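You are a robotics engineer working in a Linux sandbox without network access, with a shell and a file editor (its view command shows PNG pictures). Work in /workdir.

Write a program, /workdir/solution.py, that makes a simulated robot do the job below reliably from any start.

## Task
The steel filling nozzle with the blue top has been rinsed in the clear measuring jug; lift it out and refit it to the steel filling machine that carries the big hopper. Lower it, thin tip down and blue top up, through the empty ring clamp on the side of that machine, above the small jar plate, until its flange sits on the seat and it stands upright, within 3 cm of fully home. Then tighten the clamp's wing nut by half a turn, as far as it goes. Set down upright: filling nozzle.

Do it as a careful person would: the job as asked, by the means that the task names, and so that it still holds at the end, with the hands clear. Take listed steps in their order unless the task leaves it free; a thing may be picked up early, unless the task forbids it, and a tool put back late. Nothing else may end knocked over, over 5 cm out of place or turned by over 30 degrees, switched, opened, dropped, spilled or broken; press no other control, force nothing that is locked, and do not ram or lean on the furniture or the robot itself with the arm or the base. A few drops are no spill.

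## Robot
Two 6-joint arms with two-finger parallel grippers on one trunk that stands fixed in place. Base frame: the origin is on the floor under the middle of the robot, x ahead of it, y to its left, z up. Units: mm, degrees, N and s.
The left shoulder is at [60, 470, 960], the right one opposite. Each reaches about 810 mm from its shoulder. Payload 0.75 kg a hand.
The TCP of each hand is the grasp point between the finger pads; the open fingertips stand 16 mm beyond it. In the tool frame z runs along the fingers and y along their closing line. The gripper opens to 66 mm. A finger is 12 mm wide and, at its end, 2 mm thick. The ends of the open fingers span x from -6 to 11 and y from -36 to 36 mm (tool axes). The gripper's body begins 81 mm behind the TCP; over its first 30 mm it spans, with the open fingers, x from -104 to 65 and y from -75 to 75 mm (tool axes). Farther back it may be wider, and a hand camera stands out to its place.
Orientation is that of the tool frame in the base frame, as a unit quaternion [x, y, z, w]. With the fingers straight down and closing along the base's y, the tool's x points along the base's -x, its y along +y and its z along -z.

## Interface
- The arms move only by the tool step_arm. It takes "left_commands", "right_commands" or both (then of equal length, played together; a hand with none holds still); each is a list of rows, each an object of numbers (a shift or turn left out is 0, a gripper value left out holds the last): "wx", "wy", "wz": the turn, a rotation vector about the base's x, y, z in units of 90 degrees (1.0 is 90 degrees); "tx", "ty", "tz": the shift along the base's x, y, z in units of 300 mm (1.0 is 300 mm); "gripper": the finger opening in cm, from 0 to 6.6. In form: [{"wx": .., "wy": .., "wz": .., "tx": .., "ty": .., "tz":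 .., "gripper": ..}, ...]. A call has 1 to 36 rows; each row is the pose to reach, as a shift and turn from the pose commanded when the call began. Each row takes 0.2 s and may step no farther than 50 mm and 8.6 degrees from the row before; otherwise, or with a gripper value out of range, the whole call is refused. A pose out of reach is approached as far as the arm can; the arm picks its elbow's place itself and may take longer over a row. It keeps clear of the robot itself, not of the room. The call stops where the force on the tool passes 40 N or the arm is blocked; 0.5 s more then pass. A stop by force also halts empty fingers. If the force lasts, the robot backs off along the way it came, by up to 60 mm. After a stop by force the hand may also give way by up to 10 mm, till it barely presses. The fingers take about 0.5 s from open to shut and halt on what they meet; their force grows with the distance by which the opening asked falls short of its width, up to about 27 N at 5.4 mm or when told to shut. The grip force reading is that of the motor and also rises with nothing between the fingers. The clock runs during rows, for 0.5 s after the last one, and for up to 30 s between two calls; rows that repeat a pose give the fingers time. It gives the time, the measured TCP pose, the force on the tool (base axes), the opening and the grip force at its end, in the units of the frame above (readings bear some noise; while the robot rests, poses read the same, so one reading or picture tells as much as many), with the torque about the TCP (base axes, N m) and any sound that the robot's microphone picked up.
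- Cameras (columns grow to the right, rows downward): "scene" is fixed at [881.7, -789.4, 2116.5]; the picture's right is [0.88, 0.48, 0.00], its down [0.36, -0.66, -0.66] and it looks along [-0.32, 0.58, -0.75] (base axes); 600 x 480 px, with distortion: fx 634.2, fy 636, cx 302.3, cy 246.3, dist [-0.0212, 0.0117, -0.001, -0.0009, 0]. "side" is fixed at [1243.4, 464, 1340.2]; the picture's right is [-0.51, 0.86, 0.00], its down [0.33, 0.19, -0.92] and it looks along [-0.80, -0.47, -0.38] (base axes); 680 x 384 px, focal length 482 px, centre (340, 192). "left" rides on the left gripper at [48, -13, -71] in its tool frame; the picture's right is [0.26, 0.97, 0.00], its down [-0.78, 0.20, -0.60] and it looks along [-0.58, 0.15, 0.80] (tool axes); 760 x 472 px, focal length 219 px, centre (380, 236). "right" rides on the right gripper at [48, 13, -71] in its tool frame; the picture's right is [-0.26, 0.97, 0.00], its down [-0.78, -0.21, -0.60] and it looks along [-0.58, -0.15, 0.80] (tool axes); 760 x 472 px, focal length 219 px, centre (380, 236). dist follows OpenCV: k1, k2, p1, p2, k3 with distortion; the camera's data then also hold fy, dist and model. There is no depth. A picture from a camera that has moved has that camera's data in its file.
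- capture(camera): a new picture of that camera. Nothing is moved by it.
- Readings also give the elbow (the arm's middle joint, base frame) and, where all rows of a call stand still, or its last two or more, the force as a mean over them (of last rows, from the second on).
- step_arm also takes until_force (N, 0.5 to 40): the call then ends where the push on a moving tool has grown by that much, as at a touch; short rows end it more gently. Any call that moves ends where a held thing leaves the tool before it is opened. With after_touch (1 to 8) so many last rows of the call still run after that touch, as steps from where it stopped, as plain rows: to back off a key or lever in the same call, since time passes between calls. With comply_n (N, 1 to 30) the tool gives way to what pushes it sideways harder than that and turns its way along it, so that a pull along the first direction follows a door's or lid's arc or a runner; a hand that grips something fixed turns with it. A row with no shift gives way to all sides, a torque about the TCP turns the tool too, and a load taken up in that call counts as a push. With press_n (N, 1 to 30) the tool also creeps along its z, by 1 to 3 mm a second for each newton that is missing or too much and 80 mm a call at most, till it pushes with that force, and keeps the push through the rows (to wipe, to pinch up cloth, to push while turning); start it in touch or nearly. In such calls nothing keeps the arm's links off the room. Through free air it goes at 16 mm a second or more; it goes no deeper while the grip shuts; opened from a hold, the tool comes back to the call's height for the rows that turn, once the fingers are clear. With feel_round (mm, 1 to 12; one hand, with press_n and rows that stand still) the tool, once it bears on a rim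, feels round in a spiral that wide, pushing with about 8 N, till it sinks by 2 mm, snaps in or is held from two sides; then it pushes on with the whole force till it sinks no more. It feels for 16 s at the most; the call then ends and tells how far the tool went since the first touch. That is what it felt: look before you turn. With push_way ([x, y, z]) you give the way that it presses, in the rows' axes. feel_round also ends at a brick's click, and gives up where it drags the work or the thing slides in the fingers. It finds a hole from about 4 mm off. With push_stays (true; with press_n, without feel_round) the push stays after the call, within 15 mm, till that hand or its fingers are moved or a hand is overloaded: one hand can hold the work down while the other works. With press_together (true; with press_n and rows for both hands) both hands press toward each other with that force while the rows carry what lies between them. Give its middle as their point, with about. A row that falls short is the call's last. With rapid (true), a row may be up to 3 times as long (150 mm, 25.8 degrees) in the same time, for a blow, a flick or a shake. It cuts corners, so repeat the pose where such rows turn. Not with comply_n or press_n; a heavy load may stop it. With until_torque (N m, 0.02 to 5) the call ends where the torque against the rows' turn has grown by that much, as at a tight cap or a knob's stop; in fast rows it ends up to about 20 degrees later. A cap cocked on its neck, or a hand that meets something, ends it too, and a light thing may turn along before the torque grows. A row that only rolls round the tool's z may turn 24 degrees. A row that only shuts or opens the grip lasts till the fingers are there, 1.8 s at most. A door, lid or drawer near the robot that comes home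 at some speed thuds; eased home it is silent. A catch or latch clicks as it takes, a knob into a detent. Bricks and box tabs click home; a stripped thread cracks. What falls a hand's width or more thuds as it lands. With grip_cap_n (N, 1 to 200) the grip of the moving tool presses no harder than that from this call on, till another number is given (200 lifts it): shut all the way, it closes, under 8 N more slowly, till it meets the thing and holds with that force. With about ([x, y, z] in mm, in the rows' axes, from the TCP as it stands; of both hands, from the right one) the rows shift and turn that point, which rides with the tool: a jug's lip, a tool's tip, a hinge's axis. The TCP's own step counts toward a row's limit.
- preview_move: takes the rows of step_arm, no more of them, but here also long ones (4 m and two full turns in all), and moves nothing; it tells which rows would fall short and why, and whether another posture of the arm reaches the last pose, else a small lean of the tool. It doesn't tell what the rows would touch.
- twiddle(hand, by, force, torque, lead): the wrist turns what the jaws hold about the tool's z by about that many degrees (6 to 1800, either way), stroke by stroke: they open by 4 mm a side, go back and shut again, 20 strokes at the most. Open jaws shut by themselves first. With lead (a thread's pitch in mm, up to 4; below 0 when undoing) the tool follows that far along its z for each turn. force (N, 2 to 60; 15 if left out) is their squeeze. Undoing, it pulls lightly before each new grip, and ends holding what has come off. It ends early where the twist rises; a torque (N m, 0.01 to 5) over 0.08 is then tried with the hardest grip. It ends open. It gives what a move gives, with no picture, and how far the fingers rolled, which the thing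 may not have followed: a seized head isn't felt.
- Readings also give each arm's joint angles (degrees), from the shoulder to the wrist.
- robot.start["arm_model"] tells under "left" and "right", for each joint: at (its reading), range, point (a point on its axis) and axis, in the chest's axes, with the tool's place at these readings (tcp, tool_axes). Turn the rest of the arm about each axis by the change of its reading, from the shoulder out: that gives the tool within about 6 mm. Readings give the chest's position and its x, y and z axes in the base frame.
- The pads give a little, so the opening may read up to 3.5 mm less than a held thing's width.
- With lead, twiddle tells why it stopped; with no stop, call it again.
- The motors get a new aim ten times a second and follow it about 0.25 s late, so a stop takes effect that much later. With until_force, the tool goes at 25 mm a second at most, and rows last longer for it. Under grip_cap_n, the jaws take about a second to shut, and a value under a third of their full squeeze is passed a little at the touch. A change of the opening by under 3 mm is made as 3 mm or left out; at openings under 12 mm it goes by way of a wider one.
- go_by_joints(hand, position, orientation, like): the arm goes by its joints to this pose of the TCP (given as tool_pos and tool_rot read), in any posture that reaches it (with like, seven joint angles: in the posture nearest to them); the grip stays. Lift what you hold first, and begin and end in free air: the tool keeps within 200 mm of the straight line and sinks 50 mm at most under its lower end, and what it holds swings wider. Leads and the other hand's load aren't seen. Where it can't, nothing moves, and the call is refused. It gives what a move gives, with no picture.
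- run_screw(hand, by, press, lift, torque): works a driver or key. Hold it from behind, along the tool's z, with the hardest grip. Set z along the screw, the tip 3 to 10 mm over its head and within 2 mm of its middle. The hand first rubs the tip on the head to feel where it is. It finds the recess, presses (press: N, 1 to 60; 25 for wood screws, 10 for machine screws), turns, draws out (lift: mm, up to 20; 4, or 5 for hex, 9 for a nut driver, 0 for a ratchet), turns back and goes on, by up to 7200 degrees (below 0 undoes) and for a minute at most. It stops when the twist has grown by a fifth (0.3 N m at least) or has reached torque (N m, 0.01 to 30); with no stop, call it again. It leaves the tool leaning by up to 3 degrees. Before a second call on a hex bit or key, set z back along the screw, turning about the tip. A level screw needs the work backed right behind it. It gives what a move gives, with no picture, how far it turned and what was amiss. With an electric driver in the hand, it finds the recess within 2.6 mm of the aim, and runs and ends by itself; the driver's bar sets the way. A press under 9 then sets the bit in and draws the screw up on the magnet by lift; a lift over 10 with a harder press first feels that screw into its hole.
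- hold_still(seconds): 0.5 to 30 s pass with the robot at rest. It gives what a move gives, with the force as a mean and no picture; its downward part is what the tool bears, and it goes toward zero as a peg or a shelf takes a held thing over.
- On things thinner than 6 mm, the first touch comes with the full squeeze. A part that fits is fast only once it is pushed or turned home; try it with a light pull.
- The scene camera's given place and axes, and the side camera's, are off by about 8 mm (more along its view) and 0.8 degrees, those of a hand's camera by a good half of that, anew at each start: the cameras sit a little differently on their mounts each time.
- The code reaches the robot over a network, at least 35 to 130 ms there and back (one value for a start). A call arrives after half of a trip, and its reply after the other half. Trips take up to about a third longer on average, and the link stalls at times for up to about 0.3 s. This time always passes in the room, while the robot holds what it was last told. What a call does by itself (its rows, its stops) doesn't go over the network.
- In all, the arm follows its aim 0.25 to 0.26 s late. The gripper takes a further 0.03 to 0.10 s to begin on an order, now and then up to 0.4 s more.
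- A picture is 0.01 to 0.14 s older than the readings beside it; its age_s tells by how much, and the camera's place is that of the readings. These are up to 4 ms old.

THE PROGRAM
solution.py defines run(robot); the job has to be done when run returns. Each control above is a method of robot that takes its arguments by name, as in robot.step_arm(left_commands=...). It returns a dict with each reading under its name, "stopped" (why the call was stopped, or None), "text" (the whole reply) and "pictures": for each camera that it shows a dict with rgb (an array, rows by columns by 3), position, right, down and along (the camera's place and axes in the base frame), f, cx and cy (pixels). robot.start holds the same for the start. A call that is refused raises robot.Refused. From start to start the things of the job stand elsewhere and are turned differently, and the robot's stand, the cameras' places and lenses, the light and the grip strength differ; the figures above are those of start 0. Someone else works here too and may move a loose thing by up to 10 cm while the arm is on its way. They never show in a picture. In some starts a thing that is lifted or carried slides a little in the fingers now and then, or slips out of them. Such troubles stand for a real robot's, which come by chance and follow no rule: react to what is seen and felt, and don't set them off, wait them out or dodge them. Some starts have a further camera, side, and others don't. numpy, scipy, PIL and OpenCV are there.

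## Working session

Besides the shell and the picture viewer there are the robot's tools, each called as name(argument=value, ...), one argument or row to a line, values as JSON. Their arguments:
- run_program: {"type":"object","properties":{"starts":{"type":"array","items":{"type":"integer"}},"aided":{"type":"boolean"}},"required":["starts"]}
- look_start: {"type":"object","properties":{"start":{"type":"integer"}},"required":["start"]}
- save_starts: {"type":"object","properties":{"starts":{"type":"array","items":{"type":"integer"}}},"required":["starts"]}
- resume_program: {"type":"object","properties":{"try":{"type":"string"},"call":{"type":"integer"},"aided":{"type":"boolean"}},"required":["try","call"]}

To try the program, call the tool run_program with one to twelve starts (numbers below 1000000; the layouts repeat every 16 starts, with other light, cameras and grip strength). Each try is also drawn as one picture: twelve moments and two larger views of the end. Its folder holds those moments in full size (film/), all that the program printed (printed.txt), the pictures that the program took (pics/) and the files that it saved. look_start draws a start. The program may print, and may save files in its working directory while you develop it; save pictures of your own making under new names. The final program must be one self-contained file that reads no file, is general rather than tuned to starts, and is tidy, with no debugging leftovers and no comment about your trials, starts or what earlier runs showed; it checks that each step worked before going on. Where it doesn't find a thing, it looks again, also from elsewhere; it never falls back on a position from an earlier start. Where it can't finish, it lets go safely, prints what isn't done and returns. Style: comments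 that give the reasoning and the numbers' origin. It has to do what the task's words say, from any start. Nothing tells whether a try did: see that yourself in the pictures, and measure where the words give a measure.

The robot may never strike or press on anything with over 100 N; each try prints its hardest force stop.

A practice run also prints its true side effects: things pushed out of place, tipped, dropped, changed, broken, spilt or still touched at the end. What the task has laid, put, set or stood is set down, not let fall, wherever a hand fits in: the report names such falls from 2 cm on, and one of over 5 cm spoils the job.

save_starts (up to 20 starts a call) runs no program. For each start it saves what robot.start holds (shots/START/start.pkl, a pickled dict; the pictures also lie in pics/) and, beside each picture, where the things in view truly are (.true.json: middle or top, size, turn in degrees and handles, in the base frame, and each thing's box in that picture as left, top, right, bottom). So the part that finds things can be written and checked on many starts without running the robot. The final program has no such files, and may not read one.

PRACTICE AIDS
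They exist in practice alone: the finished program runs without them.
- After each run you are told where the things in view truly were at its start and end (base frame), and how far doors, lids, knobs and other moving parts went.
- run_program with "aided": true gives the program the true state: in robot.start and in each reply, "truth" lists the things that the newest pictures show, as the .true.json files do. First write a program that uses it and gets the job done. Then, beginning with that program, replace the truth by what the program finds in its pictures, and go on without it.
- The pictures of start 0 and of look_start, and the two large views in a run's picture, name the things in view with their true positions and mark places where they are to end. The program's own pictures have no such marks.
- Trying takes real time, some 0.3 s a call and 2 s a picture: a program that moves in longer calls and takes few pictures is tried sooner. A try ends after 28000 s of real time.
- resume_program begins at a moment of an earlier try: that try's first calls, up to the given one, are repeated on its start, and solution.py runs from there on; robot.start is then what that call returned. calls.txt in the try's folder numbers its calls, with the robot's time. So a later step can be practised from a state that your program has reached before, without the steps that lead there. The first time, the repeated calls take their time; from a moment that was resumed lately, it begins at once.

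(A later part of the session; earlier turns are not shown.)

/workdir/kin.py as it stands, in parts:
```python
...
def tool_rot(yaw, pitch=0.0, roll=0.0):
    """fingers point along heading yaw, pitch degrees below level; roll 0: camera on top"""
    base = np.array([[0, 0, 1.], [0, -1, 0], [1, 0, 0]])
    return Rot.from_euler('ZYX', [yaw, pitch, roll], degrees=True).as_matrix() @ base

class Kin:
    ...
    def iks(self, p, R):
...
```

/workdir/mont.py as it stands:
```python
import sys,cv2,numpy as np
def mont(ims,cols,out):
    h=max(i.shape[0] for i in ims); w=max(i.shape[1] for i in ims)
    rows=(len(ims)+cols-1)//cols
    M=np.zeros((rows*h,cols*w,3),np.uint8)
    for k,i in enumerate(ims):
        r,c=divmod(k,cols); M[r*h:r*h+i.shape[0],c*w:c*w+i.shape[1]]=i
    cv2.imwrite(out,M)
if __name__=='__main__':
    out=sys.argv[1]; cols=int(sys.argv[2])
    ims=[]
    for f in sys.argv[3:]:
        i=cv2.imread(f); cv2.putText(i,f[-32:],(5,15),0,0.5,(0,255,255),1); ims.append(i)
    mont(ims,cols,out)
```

```bash
cd /workdir; cat > exp_base.py <<'E'
import pickle
LOG=[]
class Arm:
    def __init__(s, robot, side):
        s.r=robot; s.side=side; s.k=Kin(robot.start,side) if 'arm_model' in robot.start else None; s.last=robot.start
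        s.cp=s.pos(); s.cR=s.rot()
    def pos(s): return np.array(s.last[s.side+'_tool_pos'])
    def rot(s): return Rot.from_quat(s.last[s.side+'_tool_rot']).as_matrix()
    def q(s): return np.array(s.last[s.side+'_joint angles'])[Kin.IDX]
    def log(s,tag,r):
        if s.side+'_tool_pos' in r: s.last=r
        LOG.append((tag,r,s.cp.copy(),s.cR.copy()))
        pickle.dump(LOG,open('log.pkl','wb'))
        e=Rot.from_matrix(s.rot()@s.cR.T).as_rotvec(degrees=True)
        print(tag,'t',r.get('clock'),'stop',r.get('stopped'),'pos',s.pos(),'err',np.round(s.pos()-s.cp,1),np.round(e,1),'F',s.last[s.side+'_wrist_force'],'T',s.last[s.side+'_ft_torque'],'w',s.last[s.side+'_gripper_width'],s.last[s.side+'_finger_force'],'q',s.q(),'pics',list(r.get('pictures',{})))
        for t in r.get('truth',[]) or []:
            if isinstance(t,dict) and t['name'] in('wide filling nozzle','clamp wing nut','nozzle clamp'): print('     ',{k:v for k,v in t.items() if k in('name','centre','tilt','yaw','foot_top_z','now')})
        return r
    def joints(s,p,R,q=None):
        kw={}
        if q is not None: kw['like']=[float(x) for x in (q[0],q[1],0,q[2],q[3],q[4],q[5])]
        r=s.r.go_by_joints(hand=s.side,position=[float(x) for x in p],orientation=[float(x) for x in Rot.from_matrix(R).as_quat()],**kw)
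        s.cp=np.array(p,float); s.cR=R
        return s.log('joints',r)
    def move(s,p,R=None,step=25,grip=None,hold=0,tag='move',dstep=6,**kw):
        R=s.cR if R is None else R
        d=np.array(p,float)-s.cp; w=Rot.from_matrix(R@s.cR.T).as_rotvec(degrees=True)
        n=int(max(1,np.ceil(np.linalg.norm(d)/step),np.ceil(np.linalg.norm(w)/dstep)))
        rows=[]
        for i in list(range(1,n+1))+[n]*hold:
            a=i/n
            row=dict(zip(('tx','ty','tz','wx','wy','wz'),map(float,np.r_[a*d/300,a*w/90])))
            if grip is not None: row['gripper']=grip/10
            rows.append(row)
        r=s.r.step_arm(**{s.side+'_commands':rows},**kw)
        s.cp=np.array(p,float); s.cR=R
        return s.log(tag,r)
    def cap(s,cam=None,tag='cap'):
        r=s.r.capture(camera=cam or s.side)
        return s.log(tag,r)
E
cat > e1.py <<'E'
def run(robot):
    np.set_printoptions(precision=1,suppress=True)
    T={t['name']:t for t in robot.start['truth']}
    n=np.array(T['wide filling nozzle']['centre']); h=np.array(T['nozzle holder']['top'])
    side='left' if h[1]>0 else 'right'
    a=Arm(robot,side); k=a.k
    az=lambda p: np.degrees(np.arctan2(*(p-k.pt[1])[1::-1]))
    sg=1 if side=='left' else -1
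    R=tool_rot(az(h)+15*sg,10)
    p=np.r_[h[:2],1150]-150*R[:,2]
    q=min(k.iks(p,R),key=lambda q:np.abs(q-a.q()).sum())
    print(q)
    r=a.joints(p,R,q); print(r['text'])
    r=a.cap(); print(r['text'], r.keys())
    R=tool_rot(az(h)+15*sg,0)
    r=a.move(np.r_[h[:2],1100]-60*R[:,2],R); print(r['text']); a.cap()
    a.move(np.r_[h[:2],1130],R); a.cap()
    a.move(np.r_[h[:2],1070],R); a.cap()
    a.move(np.r_[h[:2],1130]-100*R[:,2],R)
    R=tool_rot(az(n)+15*sg,0)
    a.move(np.r_[n[:2],1150]-120*R[:,2],R); a.cap()
    a.move(np.r_[n[:2],1060]-100*R[:,2],R); a.cap()
    a.move(np.r_[n[:2],1060]-40*R[:,2],R); a.cap(); a.cap('scene'); a.cap('side')
E
cat kin.py exp_base.py e1.py > solution.py
```

```text
(no output)
```

run_program(
  starts=[0],
  aided=true,
)

```text
start 0: the program ran to its end; ended at 17 s after 17 calls; force stops 0; side effects: none; picture: runs/002_start0/film.png
truly, at the start (base frame, mm): wide filling nozzle middle [475.0, 53.0, 968.0], turned -90.0 degrees; nozzle holder top [750.0, 320.0, 918.0], turned -90.0 degrees; clamp wing nut middle [724.0, 272.0, 1023.0], turned to 180.0 degrees (shut 0.0, open 180.0); lotion jug middle [475.0, 38.0, 920.0], turned -90.0 degrees
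truly, at the end (base frame, mm): wide filling nozzle middle [475.0, 53.0, 968.0], turned -90.0 degrees; nozzle holder top [750.0, 320.0, 918.0], turned -90.0 degrees; clamp wing nut middle [723.0, 272.0, 1023.0], turned to 180.0 degrees (shut 0.0, open 180.0); lotion jug middle [475.0, 38.0, 920.0], turned -90.0 degrees; open cream jar middle [645.0, 10.0, 868.0], turned -40.0 degrees; seals drawer middle [502.0, 130.0, 738.0], slid to 0.0 (shut 0.0, open 340.0); open cream jar middle [660.0, -75.0, 868.0], turned -15.0 degrees; nozzle clamp middle [732.0, 310.0, 1024.0], turned to 0.5 degrees (shut 0.0, open 40.0); jar cap middle [655.0, -190.0, 886.0], turned -90.0 degrees; filled cream jar middle [655.0, -190.0, 868.0], turned -90.0 degrees; rear clamp half middle [768.0, 310.0, 1024.0], turned to 0.5 degrees (shut 0.0, open 40.0); jar cap middle [645.0, -275.0, 886.0], turned -50.0 degrees
truly, parts that move: clamp wing nut turns from 0 (shut) to 180 (open) degrees: 180 at the start, 180 to 180 on the way, 180 at the end; nozzle clamp turns from 0 (shut) to 40 (open) degrees: 0 at the start, 0 to 0.5 on the way, 0.5 at the end; rear clamp half turns from 0 (shut) to 40 (open) degrees: 0 at the start, 0 to 0.5 on the way, 0.5 at the end; fill button slides from 0 (shut) to 3 (open) mm: -0 at the start, -0 to -0 on the way, -0 at the end; dose dial turns from 0 (shut) to 120 (open) degrees: 120 at the start, 120 to 120 on the way, 120 at the end; filler piston slides from 0 (shut) to 40 (open) mm: -0 at the start, -0 to -0 on the way, -0 at the end; filler power switch turns from 0 (shut) to 90 (open) degrees: 90 at the start, 90 to 90 on the way, 90 at the end; seals drawer slides from 0 (shut) to 340 (open) mm: 0 at the start, 0 to 0 on the way, 0 at the end
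re': [723.0, 272.0, 1023.0], 'now': 180.0}
      {'name': 'nozzle clamp', 'centre': [732.0, 310.0, 1024.0], 'now': 0.5}
cap t None stop None pos [ 388.6  101.7 1056.7] err [ 0.1 -1.5 -3.3] [ 0.2  0.5 -0.3] F [0.4, -2.2, 6.2] T [0.14, 0.32, -0.08] w 66.0 0.1 q [ 59.7   4.4 126.4  41.  -48.2 150.3] pics ['left']
      {'name': 'wide filling nozzle', 'centre': [475.0, 53.0, 968.0], 'yaw': -90.0, 'tilt': 0, 'foot_top_z': [852.0, 1084.0]}
      {'name': 'clamp wing nut', 'centre': [723.0, 272.0, 1023.0], 'now': 180.0}
      {'name': 'nozzle clamp', 'centre': [732.0, 310.0, 1024.0], 'now': 0.5}
move t 16.4 stop None pos [ 438.9   74.9 1051.5] err [-1.5  1.8 -8.5] [ 0.7  0.6 -0.2] F [-8.0, 8.8, 1.4] T [-0.16, -0.22, 0.27] w 66.0 0.1 q [ 55.   12.6 115.5  37.3 -43.7 151.2] pics []
      {'name': 'wide filling nozzle', 'centre': [475.0, 53.0, 968.0], 'yaw': -90.0, 'tilt': 0, 'foot_top_z': [852.0, 1084.0]}
      {'name': 'clamp wing nut', 'centre': [723.0, 272.0, 1023.0], 'now': 180.0}
      {'name': 'nozzle clamp', 'centre': [732.0, 310.0, 1024.0], 'now': 0.5}
cap t None stop None pos [ 438.9   74.9 1051.5] err [-1.5  1.8 -8.5] [ 0.7  0.6 -0.2] F [-8.0, 8.8, 1.4] T [-0.16, -0.22, 0.27] w 66.0 0.1 q [ 55.   12.6 115.5  37.3 -43.7 151.2] pics ['left']
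      {'name': 'wide filling nozzle', 'centre': [475.0, 53.0, 968.0], 'yaw': -90.0, 'tilt': 0, 'foot_top_z': [852.0, 1084.0]}
      {'name': 'clamp wing nut', 'centre': [723.0, 272.0, 1023.0], 'now': 180.0}
      {'name': 'nozzle clamp', 'centre': [732.0, 310.0, 1024.0], 'now': 0.5}
cap t None stop None pos [ 438.9   74.9 1051.5] err [-1.5  1.8 -8.5] [ 0.7  0.6 -0.2] F [-8.0, 8.8, 1.4] T [-0.16, -0.22, 0.27] w 66.0 0.1 q [ 55.   12.6 115.5  37.3 -43.7 151.2] pics ['scene']
      {'name': 'wide filling nozzle', 'centre': [475.0, 53.0, 968.0], 'yaw': -90.0, 'tilt': 0, 'foot_top_z': [852.0, 1084.0]}
      {'name': 'clamp wing nut', 'centre': [723.0, 272.0, 1023.0], 'now': 180.0}
      {'name': 'nozzle clamp', 'centre': [732.0, 310.0, 1024.0], 'now': 0.5}
cap t None stop None pos [ 438.9   74.9 1051.5] err [-1.5  1.8 -8.5] [ 0.7  0.6 -0.2] F [-8.0, 8.8, 1.4] T [-0.16, -0.22, 0.27] w 66.0 0.1 q [ 55.   12.6 115.5  37.3 -43.7 151.2] pics ['side']
      {'name': 'wide filling nozzle', 'centre': [475.0, 53.0, 968.0], 'yaw': -90.0, 'tilt': 0, 'foot_top_z': [852.0, 1084.0]}
      {'name': 'clamp wing nut', 'centre': [723.0, 272.0, 1023.0], 'now': 180.0}
      {'name': 'nozzle clamp', 'centre': [732.0, 310.0, 1024.0], 'now': 0.5}
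```

```bash
cd /workdir; ls -R runs | head -60; grep -v "'name'" runs/002_start0/printed.txt | cut -c1-330; cat runs/002_start0/calls.txt
```

```text
runs:
002_start0

runs/002_start0:
calls.txt
film
film.png
log.pkl
pics
printed.txt
solution.py

runs/002_start0/film:
00_0s.png
01_0s.png
02_5s.png
03_5s.png
04_5s.png
05_13s.png
06_13s.png
07_17s.png
08_17s.png
09_17s.png
10_17s.png
11_17s.png

runs/002_start0/pics:
000_left.json
000_left.png
000_right.json
000_right.png
000_scene.json
000_scene.png
000_side.json
000_side.png
002_left.json
002_left.png
005_left.json
005_left.png
007_left.json
007_left.png
009_left.json
009_left.png
013_left.json
013_left.png
015_left.json
015_left.png
017_left.json
017_left.png
018_scene.json
018_scene.png
019_side.json
019_side.png
[ 25.7   5.3  92.9  95.9 -28.1  88.7]
joints t 3.5 stop None pos [ 602.6  310.7 1173.8] err [ 0.2 -2.3 -2.2] [ 0.4  0.1 -0.5] F [0.4, -0.8, 3.8] T [0.04, -0.04, -0.41] w 66.0 0.0 q [ 25.8   5.4  93.1  95.4 -27.7  88.8] pics []
clock: 3.5
left_tool_pos: [602.6, 310.7, 1173.8]
left_tool_rot: [0.766, 0.013, 0.642, -0.015]
left_wrist_force: [0.4, -0.8, 3.8]
left_ft_torque: [0.04, -0.04, -0.41]
left_gripper_width: 66.0
left_finger_force: 0.0
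left_joint angles: [25.8, 5.4, 0.0, 93.1, 95.4, -27.7, 88.8]
left_elbow: [139.1, 431.9, 1253.0]
right_tool_pos: [300.4, -469.8, 1158.1]
right_tool_rot: [0.002, 1.0, 0.001, -0.003]
right_wrist_force: [1.0, -0.6, 0.0]
right_ft_torque: [0.1, -0.01, 0.03]
right_gripper_width: 66.0
right_finger_force: 0.1
right_joint angles: [0.0, -19.3, 0.0, 90.8, 0.1, 108.8, 0.2]
right_elbow: [17.0, -470.0, 1263.2]
chest position: [-0.0, 0.1, 959.9]
chest axes: [[1.0, 0.0, 0.0], [0.0, 1.0, 0.0], [0.0, 0.0, 1.0]]
cap t None stop None pos [ 602.6  310.7 1173.8] err [ 0.2 -2.3 -2.2] [ 0.4  0.1 -0.5] F [0.4, -0.8, 3.8] T [0.04, -0.04, -0.41] w 66.0 0.0 q [ 25.8   5.4  93.1  95.4 -27.7  88.8] pics ['left']
taken dict_keys(['stopped', 'text', 'taken', 'truth', 'pictures'])
move t 5.3 stop None pos [ 688.   316.5 1087.8] err [ -2.1  -0.6 -12.2] [-0.   1.5 -0.5] F [-14.0, 4.5, 1.4] T [-0.04, 0.3, -0.25] w 66.0 0.0 q [ 20.6  24.9  87.4  50.  -30.5 134.8] pics []
clock: 5.3
left_tool_pos: [688.0, 316.5, 1087.8]
left_tool_rot: [0.716, 0.014, 0.698, -0.014]
left_wrist_force: [-14.0, 4.5, 1.4]
left_ft_torque: [-0.04, 0.3, -0.25]
left_gripper_width: 66.0
left_finger_force: 0.0
left_joint angles: [20.6, 24.9, 0.0, 87.4, 50.0, -30.5, 134.8]
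left_elbow: [228.9, 406.2, 1207.1]
right_tool_pos: [300.4, -469.8, 1158.1]
right_tool_rot: [0.002, 1.0, 0.001, -0.003]
right_wrist_force: [0.8, -0.3, -0.1]
right_ft_torque: [0.1, -0.03, 0.04]
right_gripper_width: 66.0
right_finger_force: 0.1
right_joint angles: [0.0, -19.3, 0.0, 90.8, 0.1, 108.8, 0.2]
right_elbow: [17.0, -470.0, 1263.2]
left joints allow a turn about the tool's z of: [310.0, -40.0]
chest position: [-0.0, 0.1, 959.9]
chest axes: [[1.0, 0.0, 0.0], [0.0, 1.0, 0.0], [0.0, 0.0, 1.0]]
cap t None stop None pos [ 688.   316.5 1087.8] err [ -2.1  -0.6 -12.2] [-0.   1.5 -0.5] F [-14.0, 4.5, 1.4] T [-0.04, 0.3, -0.25] w 66.0 0.0 q [ 20.6  24.9  87.4  50.  -30.5 134.8] pics ['left']
move t 6.8 stop None pos [ 748.4  319.5 1117.9] err [ -1.6  -0.5 -12.1] [ 0.2  1.1 -0.1] F [-17.9, 4.3, -0.8] T [0.02, -0.17, 0.31] w 66.0 0.0 q [ 18.   34.5  65.6  67.4 -22.4 114.3] pics []
cap t None stop None pos [ 748.4  319.5 1117.9] err [ -1.6  -0.5 -12.1] [ 0.2  1.1 -0.1] F [-17.9, 4.3, -0.8] T [0.02, -0.17, 0.31] w 66.0 0.0 q [ 18.   34.5  65.6  67.4 -22.4 114.3] pics ['left']
move t 8.2 stop None pos [ 749.3  319.6 1063.7] err [-0.7 -0.4 -6.3] [-0.3  0.8 -0.4] F [3.5, -1.3, 5.7] T [-0.07, 0.3, -0.26] w 66.0 0.0 q [ 17.9  37.6  70.8  50.5 -26.6 133.1] pics []
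cap t None stop None pos [ 749.3  319.6 1063.7] err [-0.7 -0.4 -6.3] [-0.3  0.8 -0.4] F [3.5, -1.3, 5.7] T [-0.07, 0.3, -0.26] w 66.0 0.0 q [ 17.9  37.6  70.8  50.5 -26.6 133.1] pics ['left']
move t 10.0 stop None pos [ 658.3  312.7 1103. ] err [  8.2  -2.5 -27. ] [0.8 2.3 0. ] F [15.9, -4.7, -1.5] T [0.02, 0.22, -0.31] w 66.0 0.1 q [ 22.7  19.1  93.1  54.6 -31.7 130. ] pics []
move t 13.4 stop None pos [ 374.5  108.9 1134.2] err [  3.3  -4.4 -15.8] [ 1.7  1.1 -0.1] F [8.0, -9.4, -1.3] T [0.12, 0.16, -0.37] w 66.0 0.1 q [ 61.4  -6.8 121.3  57.9 -37.6 128.5] pics []
cap t None stop None pos [ 374.5  108.9 1134.2] err [  3.3  -4.4 -15.8] [ 1.7  1.1 -0.1] F [8.0, -9.4, -1.3] T [0.12, 0.16, -0.37] w 66.0 0.1 q [ 61.4  -6.8 121.3  57.9 -37.6 128.5] pics ['left']
move t 15.0 stop None pos [ 388.6  101.7 1056.7] err [ 0.1 -1.5 -3.3] [ 0.2  0.5 -0.3] F [0.4, -2.2, 6.2] T [0.14, 0.32, -0.08] w 66.0 0.1 q [ 59.7   4.4 126.4  41.  -48.2 150.3] pics []
cap t None stop None pos [ 388.6  101.7 1056.7] err [ 0.1 -1.5 -3.3] [ 0.2  0.5 -0.3] F [0.4, -2.2, 6.2] T [0.14, 0.32, -0.08] w 66.0 0.1 q [ 59.7   4.4 126.4  41.  -48.2 150.3] pics ['left']
move t 16.4 stop None pos [ 438.9   74.9 1051.5] err [-1.5  1.8 -8.5] [ 0.7  0.6 -0.2] F [-8.0, 8.8, 1.4] T [-0.16, -0.22, 0.27] w 66.0 0.1 q [ 55.   12.6 115.5  37.3 -43.7 151.2] pics []
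cap t None stop None pos [ 438.9   74.9 1051.5] err [-1.5  1.8 -8.5] [ 0.7  0.6 -0.2] F [-8.0, 8.8, 1.4] T [-0.16, -0.22, 0.27] w 66.0 0.1 q [ 55.   12.6 115.5  37.3 -43.7 151.2] pics ['left']
cap t None stop None pos [ 438.9   74.9 1051.5] err [-1.5  1.8 -8.5] [ 0.7  0.6 -0.2] F [-8.0, 8.8, 1.4] T [-0.16, -0.22, 0.27] w 66.0 0.1 q [ 55.   12.6 115.5  37.3 -43.7 151.2] pics ['scene']
cap t None stop None pos [ 438.9   74.9 1051.5] err [-1.5  1.8 -8.5] [ 0.7  0.6 -0.2] F [-8.0, 8.8, 1.4] T [-0.16, -0.22, 0.27] w 66.0 0.1 q [ 55.   12.6 115.5  37.3 -43.7 151.2] pics ['side']
1 3.5 s go_by_joints
2 3.7 s capture
3 5.3 s step_arm
4 5.5 s capture
5 6.8 s step_arm
6 7.0 s capture
7 8.2 s step_arm
8 8.3 s capture
9 10.0 s step_arm
10 13.4 s step_arm
11 13.6 s capture
12 15.0 s step_arm
13 15.2 s capture
14 16.4 s step_arm
15 16.6 s capture
16 16.7 s capture
17 16.9 s capture
```

View /workdir/runs/002_start0/film.png

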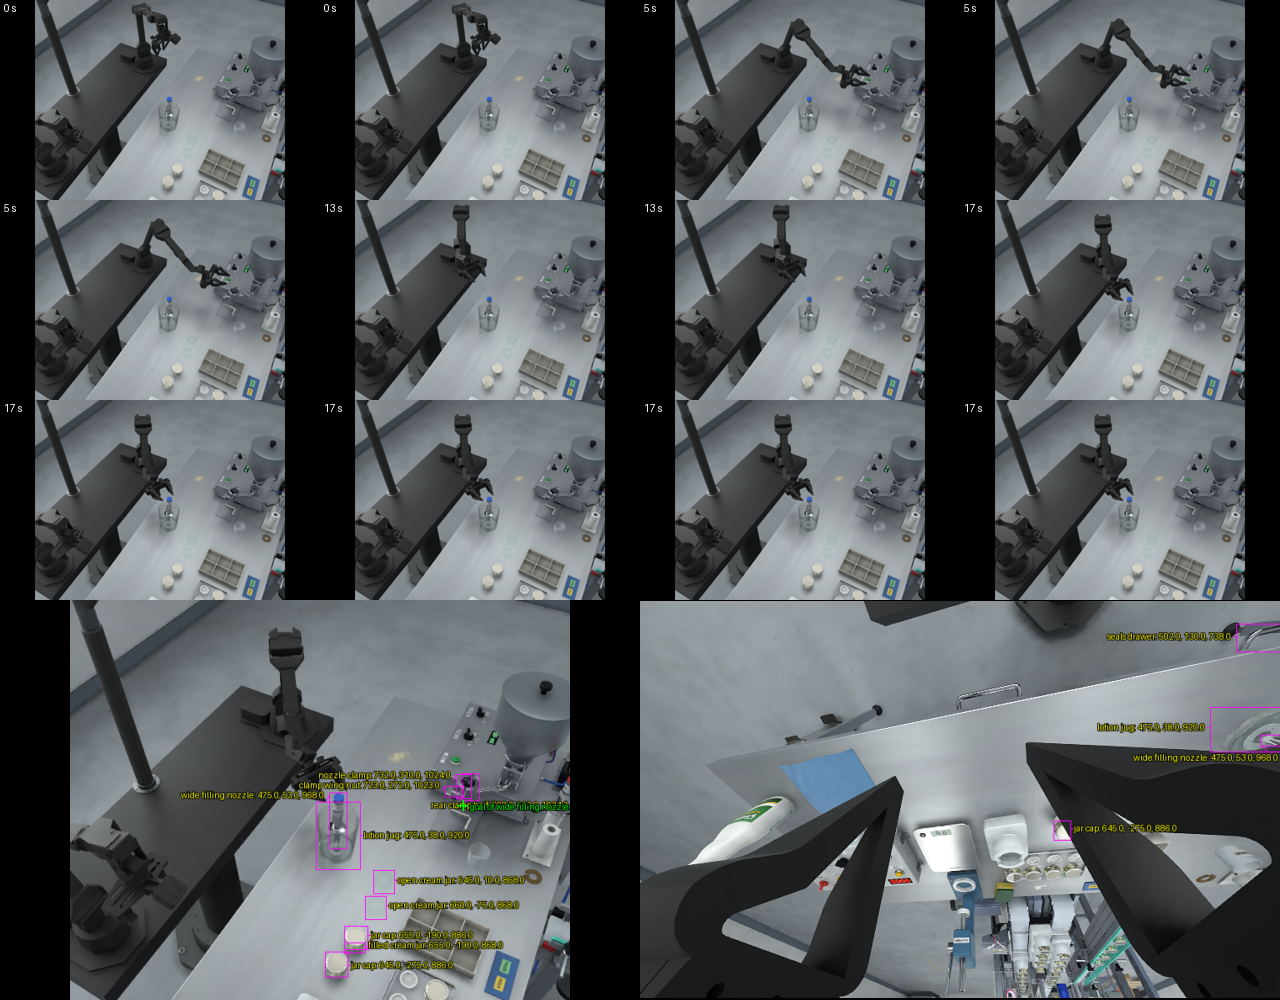

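```bash
cd /workdir; python3 mont.py v/a.png 2 runs/002_start0/pics/{002,005,007,009}_left.png;  python3 mont.py v/b.png 2 runs/002_start0/pics/{013,015,017}_left.png runs/002_start0/pics/019_side.png
```

```text
(no output)
```

View /workdir/v/a.png

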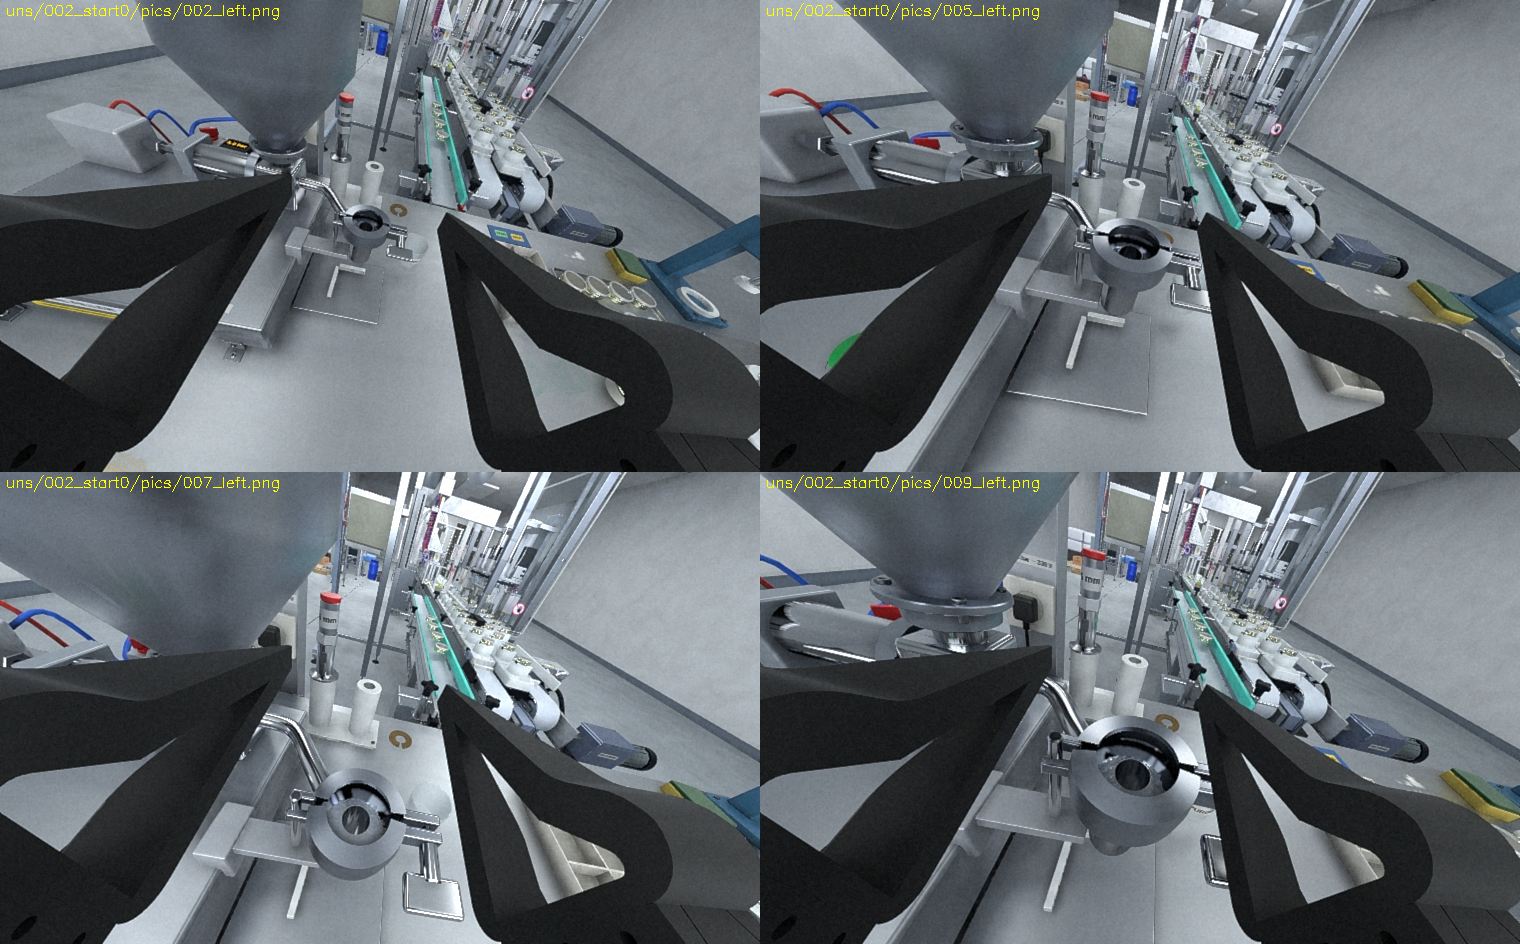

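View /workdir/v/b.png

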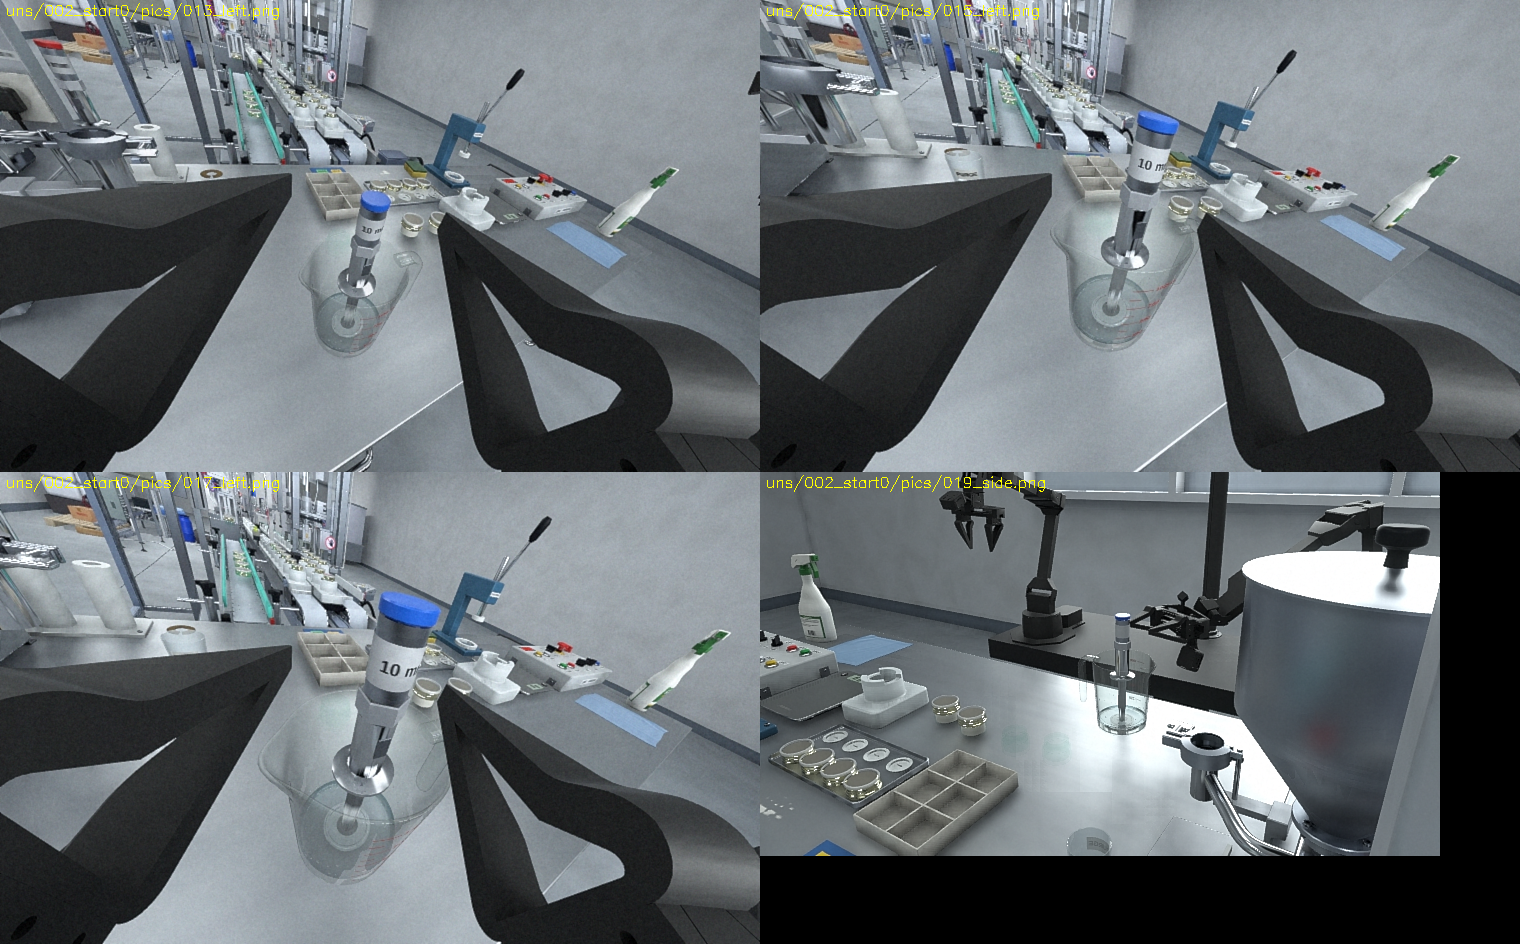

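```bash
cd /workdir; cat > vis.py <<'E'
import cv2
import numpy as np
from scipy.spatial.transform import Rotation as Rot
from scipy.optimize import least_squares
from scipy.ndimage import map_coordinates

def unit(v):
    return v / np.linalg.norm(v, axis=-1, keepdims=True)

class View:
    def __init__(self, pic):
        self.rgb = np.asarray(pic['rgb'])
        self.pos = np.array(pic['position'], float)
        self.R = Rot.from_matrix(np.array([pic['right'], pic['down'], pic['along']], float).T).as_matrix()
        self.K = np.array([[pic['f'], 0, pic['cx']], [0, pic.get('fy', pic['f']), pic['cy']], [0, 0, 1.]])
        self.dist = np.array(pic.get('dist', np.zeros(5)), float)
        self.grey = cv2.cvtColor(self.rgb, cv2.COLOR_RGB2GRAY)
    def project(self, P):
        c = (np.asarray(P, float) - self.pos) @ self.R
        z = np.maximum(c[..., 2], 1e-3)
        x, y = c[..., 0] / z, c[..., 1] / z
        k1, k2, p1, p2, k3 = self.dist
        r2 = np.minimum(x * x + y * y, 1.0)
        g = 1 + r2 * (k1 + r2 * (k2 + r2 * k3))
        x, y = x * g + 2 * p1 * x * y + p2 * (r2 + 2 * x * x), y * g + 2 * p2 * x * y + p1 * (r2 + 2 * y * y)
        return np.stack([self.K[0, 0] * x + self.K[0, 2] - 0.5, self.K[1, 1] * y + self.K[1, 2] - 0.5], -1)
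    def rays(self, uv):
        uv = np.asarray(uv, float)
        xy = cv2.undistortPoints(uv.reshape(-1, 1, 2) + 0.5, self.K, self.dist).reshape(-1, 2)
        return (unit(np.c_[xy, np.ones(len(xy))]) @ self.R.T).reshape(uv.shape[:-1] + (3,))

def level(view, heading=None):
    seg = cv2.createLineSegmentDetector().detect(view.grey)[0].reshape(-1, 2, 2)
    L = np.linalg.norm(seg[:, 0] - seg[:, 1], axis=1)
    seg, L = seg[L > 14], L[L > 14]
    r = view.rays(seg)
    n = unit(np.cross(r[:, 0], r[:, 1]))
    sig = np.hypot(0.5 / L, 0.004)
    g = np.radians(np.arange(-9, 9.1, 1.0))
    W = np.stack(np.meshgrid(g, g, g), -1).reshape(-1, 3)
    A = Rot.from_rotvec(W).as_matrix()
    best = []
    for Ai in np.array_split(A, 20):
        e = np.abs(np.einsum('si,aij->asj', n, Ai)).min(2)
        best.append((np.exp(-0.5 * (e / np.hypot(sig, 0.008)) ** 2) * np.minimum(L, 80)).sum(1))
    best = np.concatenate(best)
    A = A[np.argmax(best)]
    for it in range(12):
        d = n @ A
        j = np.abs(d).argmin(1); e = d[np.arange(len(d)), j]
        s = np.hypot(sig, 0.008 * 0.6 ** it)
        w = np.exp(-0.5 * (e / (2 * s)) ** 2) / s ** 2
        J = np.cross(A.T[j], n)
        H = J.T @ (J * w[:, None])
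        A = Rot.from_rotvec(-np.linalg.solve(H, J.T @ (w * e))).as_matrix() @ A
    ok = np.abs(e) < 2 * sig
    return A.T, np.degrees(np.sqrt(np.diag(np.linalg.inv(H)))), [int((ok & (j == a)).sum()) for a in range(3)], (seg, j, ok)
E
cat > t2.py <<'E'
import pickle,sys,time
from vis import *
from mont import mont
np.set_printoptions(precision=2,suppress=True)
L=pickle.load(open(sys.argv[1]+'/log.pkl','rb'))
ims=[]
for tag,r,cp,cR in L:
    for cam,p in r.get('pictures',{}).items():
        v=View(p); t=time.time()
        C,sd,cnt,(seg,j,ok)=level(v)
        w=Rot.from_matrix(C).as_rotvec(degrees=True)
        print(cam,'corr',w,'in tool',cR.T@w,'sd',sd,cnt,round(time.time()-t,2))
        im=v.rgb[...,::-1].copy()
        for s,a,o in zip(seg,j,ok):
            if o: cv2.line(im,tuple(s[0].astype(int)),tuple(s[1].astype(int)),[(0,0,255),(0,255,0),(255,0,0)][a],1)
        ims.append(im)
mont(ims[:6],2,'v/a.png')
E
python3 t2.py runs/002_start0
```

```text
left corr [1.61 1.36 1.28] in tool [ 1.55 -1.29  1.43] sd [0.1  0.11 0.11] [68, 57, 77] 0.31
left corr [1.49 0.39 1.88] in tool [ 1.88 -0.31  1.51] sd [0.08 0.1  0.1 ] [80, 75, 74] 0.34
left corr [1.39 0.66 1.9 ] in tool [ 1.9  -0.59  1.42] sd [0.08 0.11 0.1 ] [86, 57, 76] 0.32
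left corr [1.53 0.3  1.75] in tool [ 1.75 -0.23  1.54] sd [0.08 0.1  0.1 ] [80, 60, 84] 0.36
left corr [ 1.86 -0.66  2.19] in tool [ 2.19 -0.37  1.94] sd [0.09 0.11 0.15] [58, 58, 95] 0.27
left corr [ 1.65 -1.05  2.02] in tool [2.02 0.08 1.96] sd [0.1  0.12 0.18] [50, 61, 91] 0.29
left corr [ 1.54 -1.11  2.02] in tool [2.02 0.18 1.89] sd [0.1  0.12 0.19] [65, 49, 87] 0.31
scene corr [ 0.15 -0.09 -0.39] in tool [-0.39  0.    0.17] sd [0.16 0.18 0.09] [42, 57, 22] 0.17
side corr [-0.77  0.51  0.37] in tool [ 0.37 -0.05 -0.92] sd [0.08 0.17 0.17] [54, 75, 30] 0.21
```

```bash
cd /workdir; cat > t3.py <<'E'
import pickle,sys,time
from vis import *
from mont import mont
np.set_printoptions(precision=2,suppress=True)
def views(run):
    L=pickle.load(open(run+'/log.pkl','rb')); out=[]; tcp=None
    for tag,r,cp,cR in L:
        for s in('left','right'):
            if s+'_tool_pos' in r: last=r
        for cam,p in r.get('pictures',{}).items():
            v=View(p); v.cam=cam; v.truth=r.get('truth')
            C=level(v)[0]; v.R=C@v.R
            if cam in('left','right'):
                t=np.array(last[cam+'_tool_pos']); v.pos=t+C@(v.pos-t); v.tcp=t; v.TR=C@Rot.from_quat(last[cam+'_tool_rot']).as_matrix()
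            out.append(v)
    return out
def rect(v,O,ex,ey,hw,hh,k,grid=10):
    u,w=np.meshgrid(np.arange(-hw*k,hw*k)/k,np.arange(-hh*k,hh*k)/k)
    uv=v.project(np.array(O)+u[...,None]*np.array(ex)+w[...,None]*np.array(ey)).astype(np.float32)
    im=cv2.remap(v.rgb[...,::-1].copy(),uv[...,0],uv[...,1],cv2.INTER_CUBIC)
    if grid:
        for a in range(-(hw//grid)*grid,hw,grid):
            for b in range(-(hh//grid)*grid,hh,grid):
                cv2.circle(im,(int((a+hw)*k),int((b+hh)*k)),2 if a==0 or b==0 else 1,(0,0,255) if a%50 or b%50 else (0,255,255),-1)
    return im
if __name__=='__main__':
    V=views('runs/002_start0')
    ims=[rect(v,[750,320,1032],[0,-1,0],[-1,0,0],80,60,6) for v in V[:4]]
    mont(ims,2,'v/a.png')
    ims=[]
    for v in V[4:7]+V[8:]:
        d=np.array([475,53,0])-v.pos; d[2]=0; d=unit(d)
        ims.append(rect(v,[475,53,972],[d[1],-d[0],0],[0,0,-1],50,130,4))
    mont(ims,4,'v/b.png')
E
python3 t3.py
```

```text
(no output)
```

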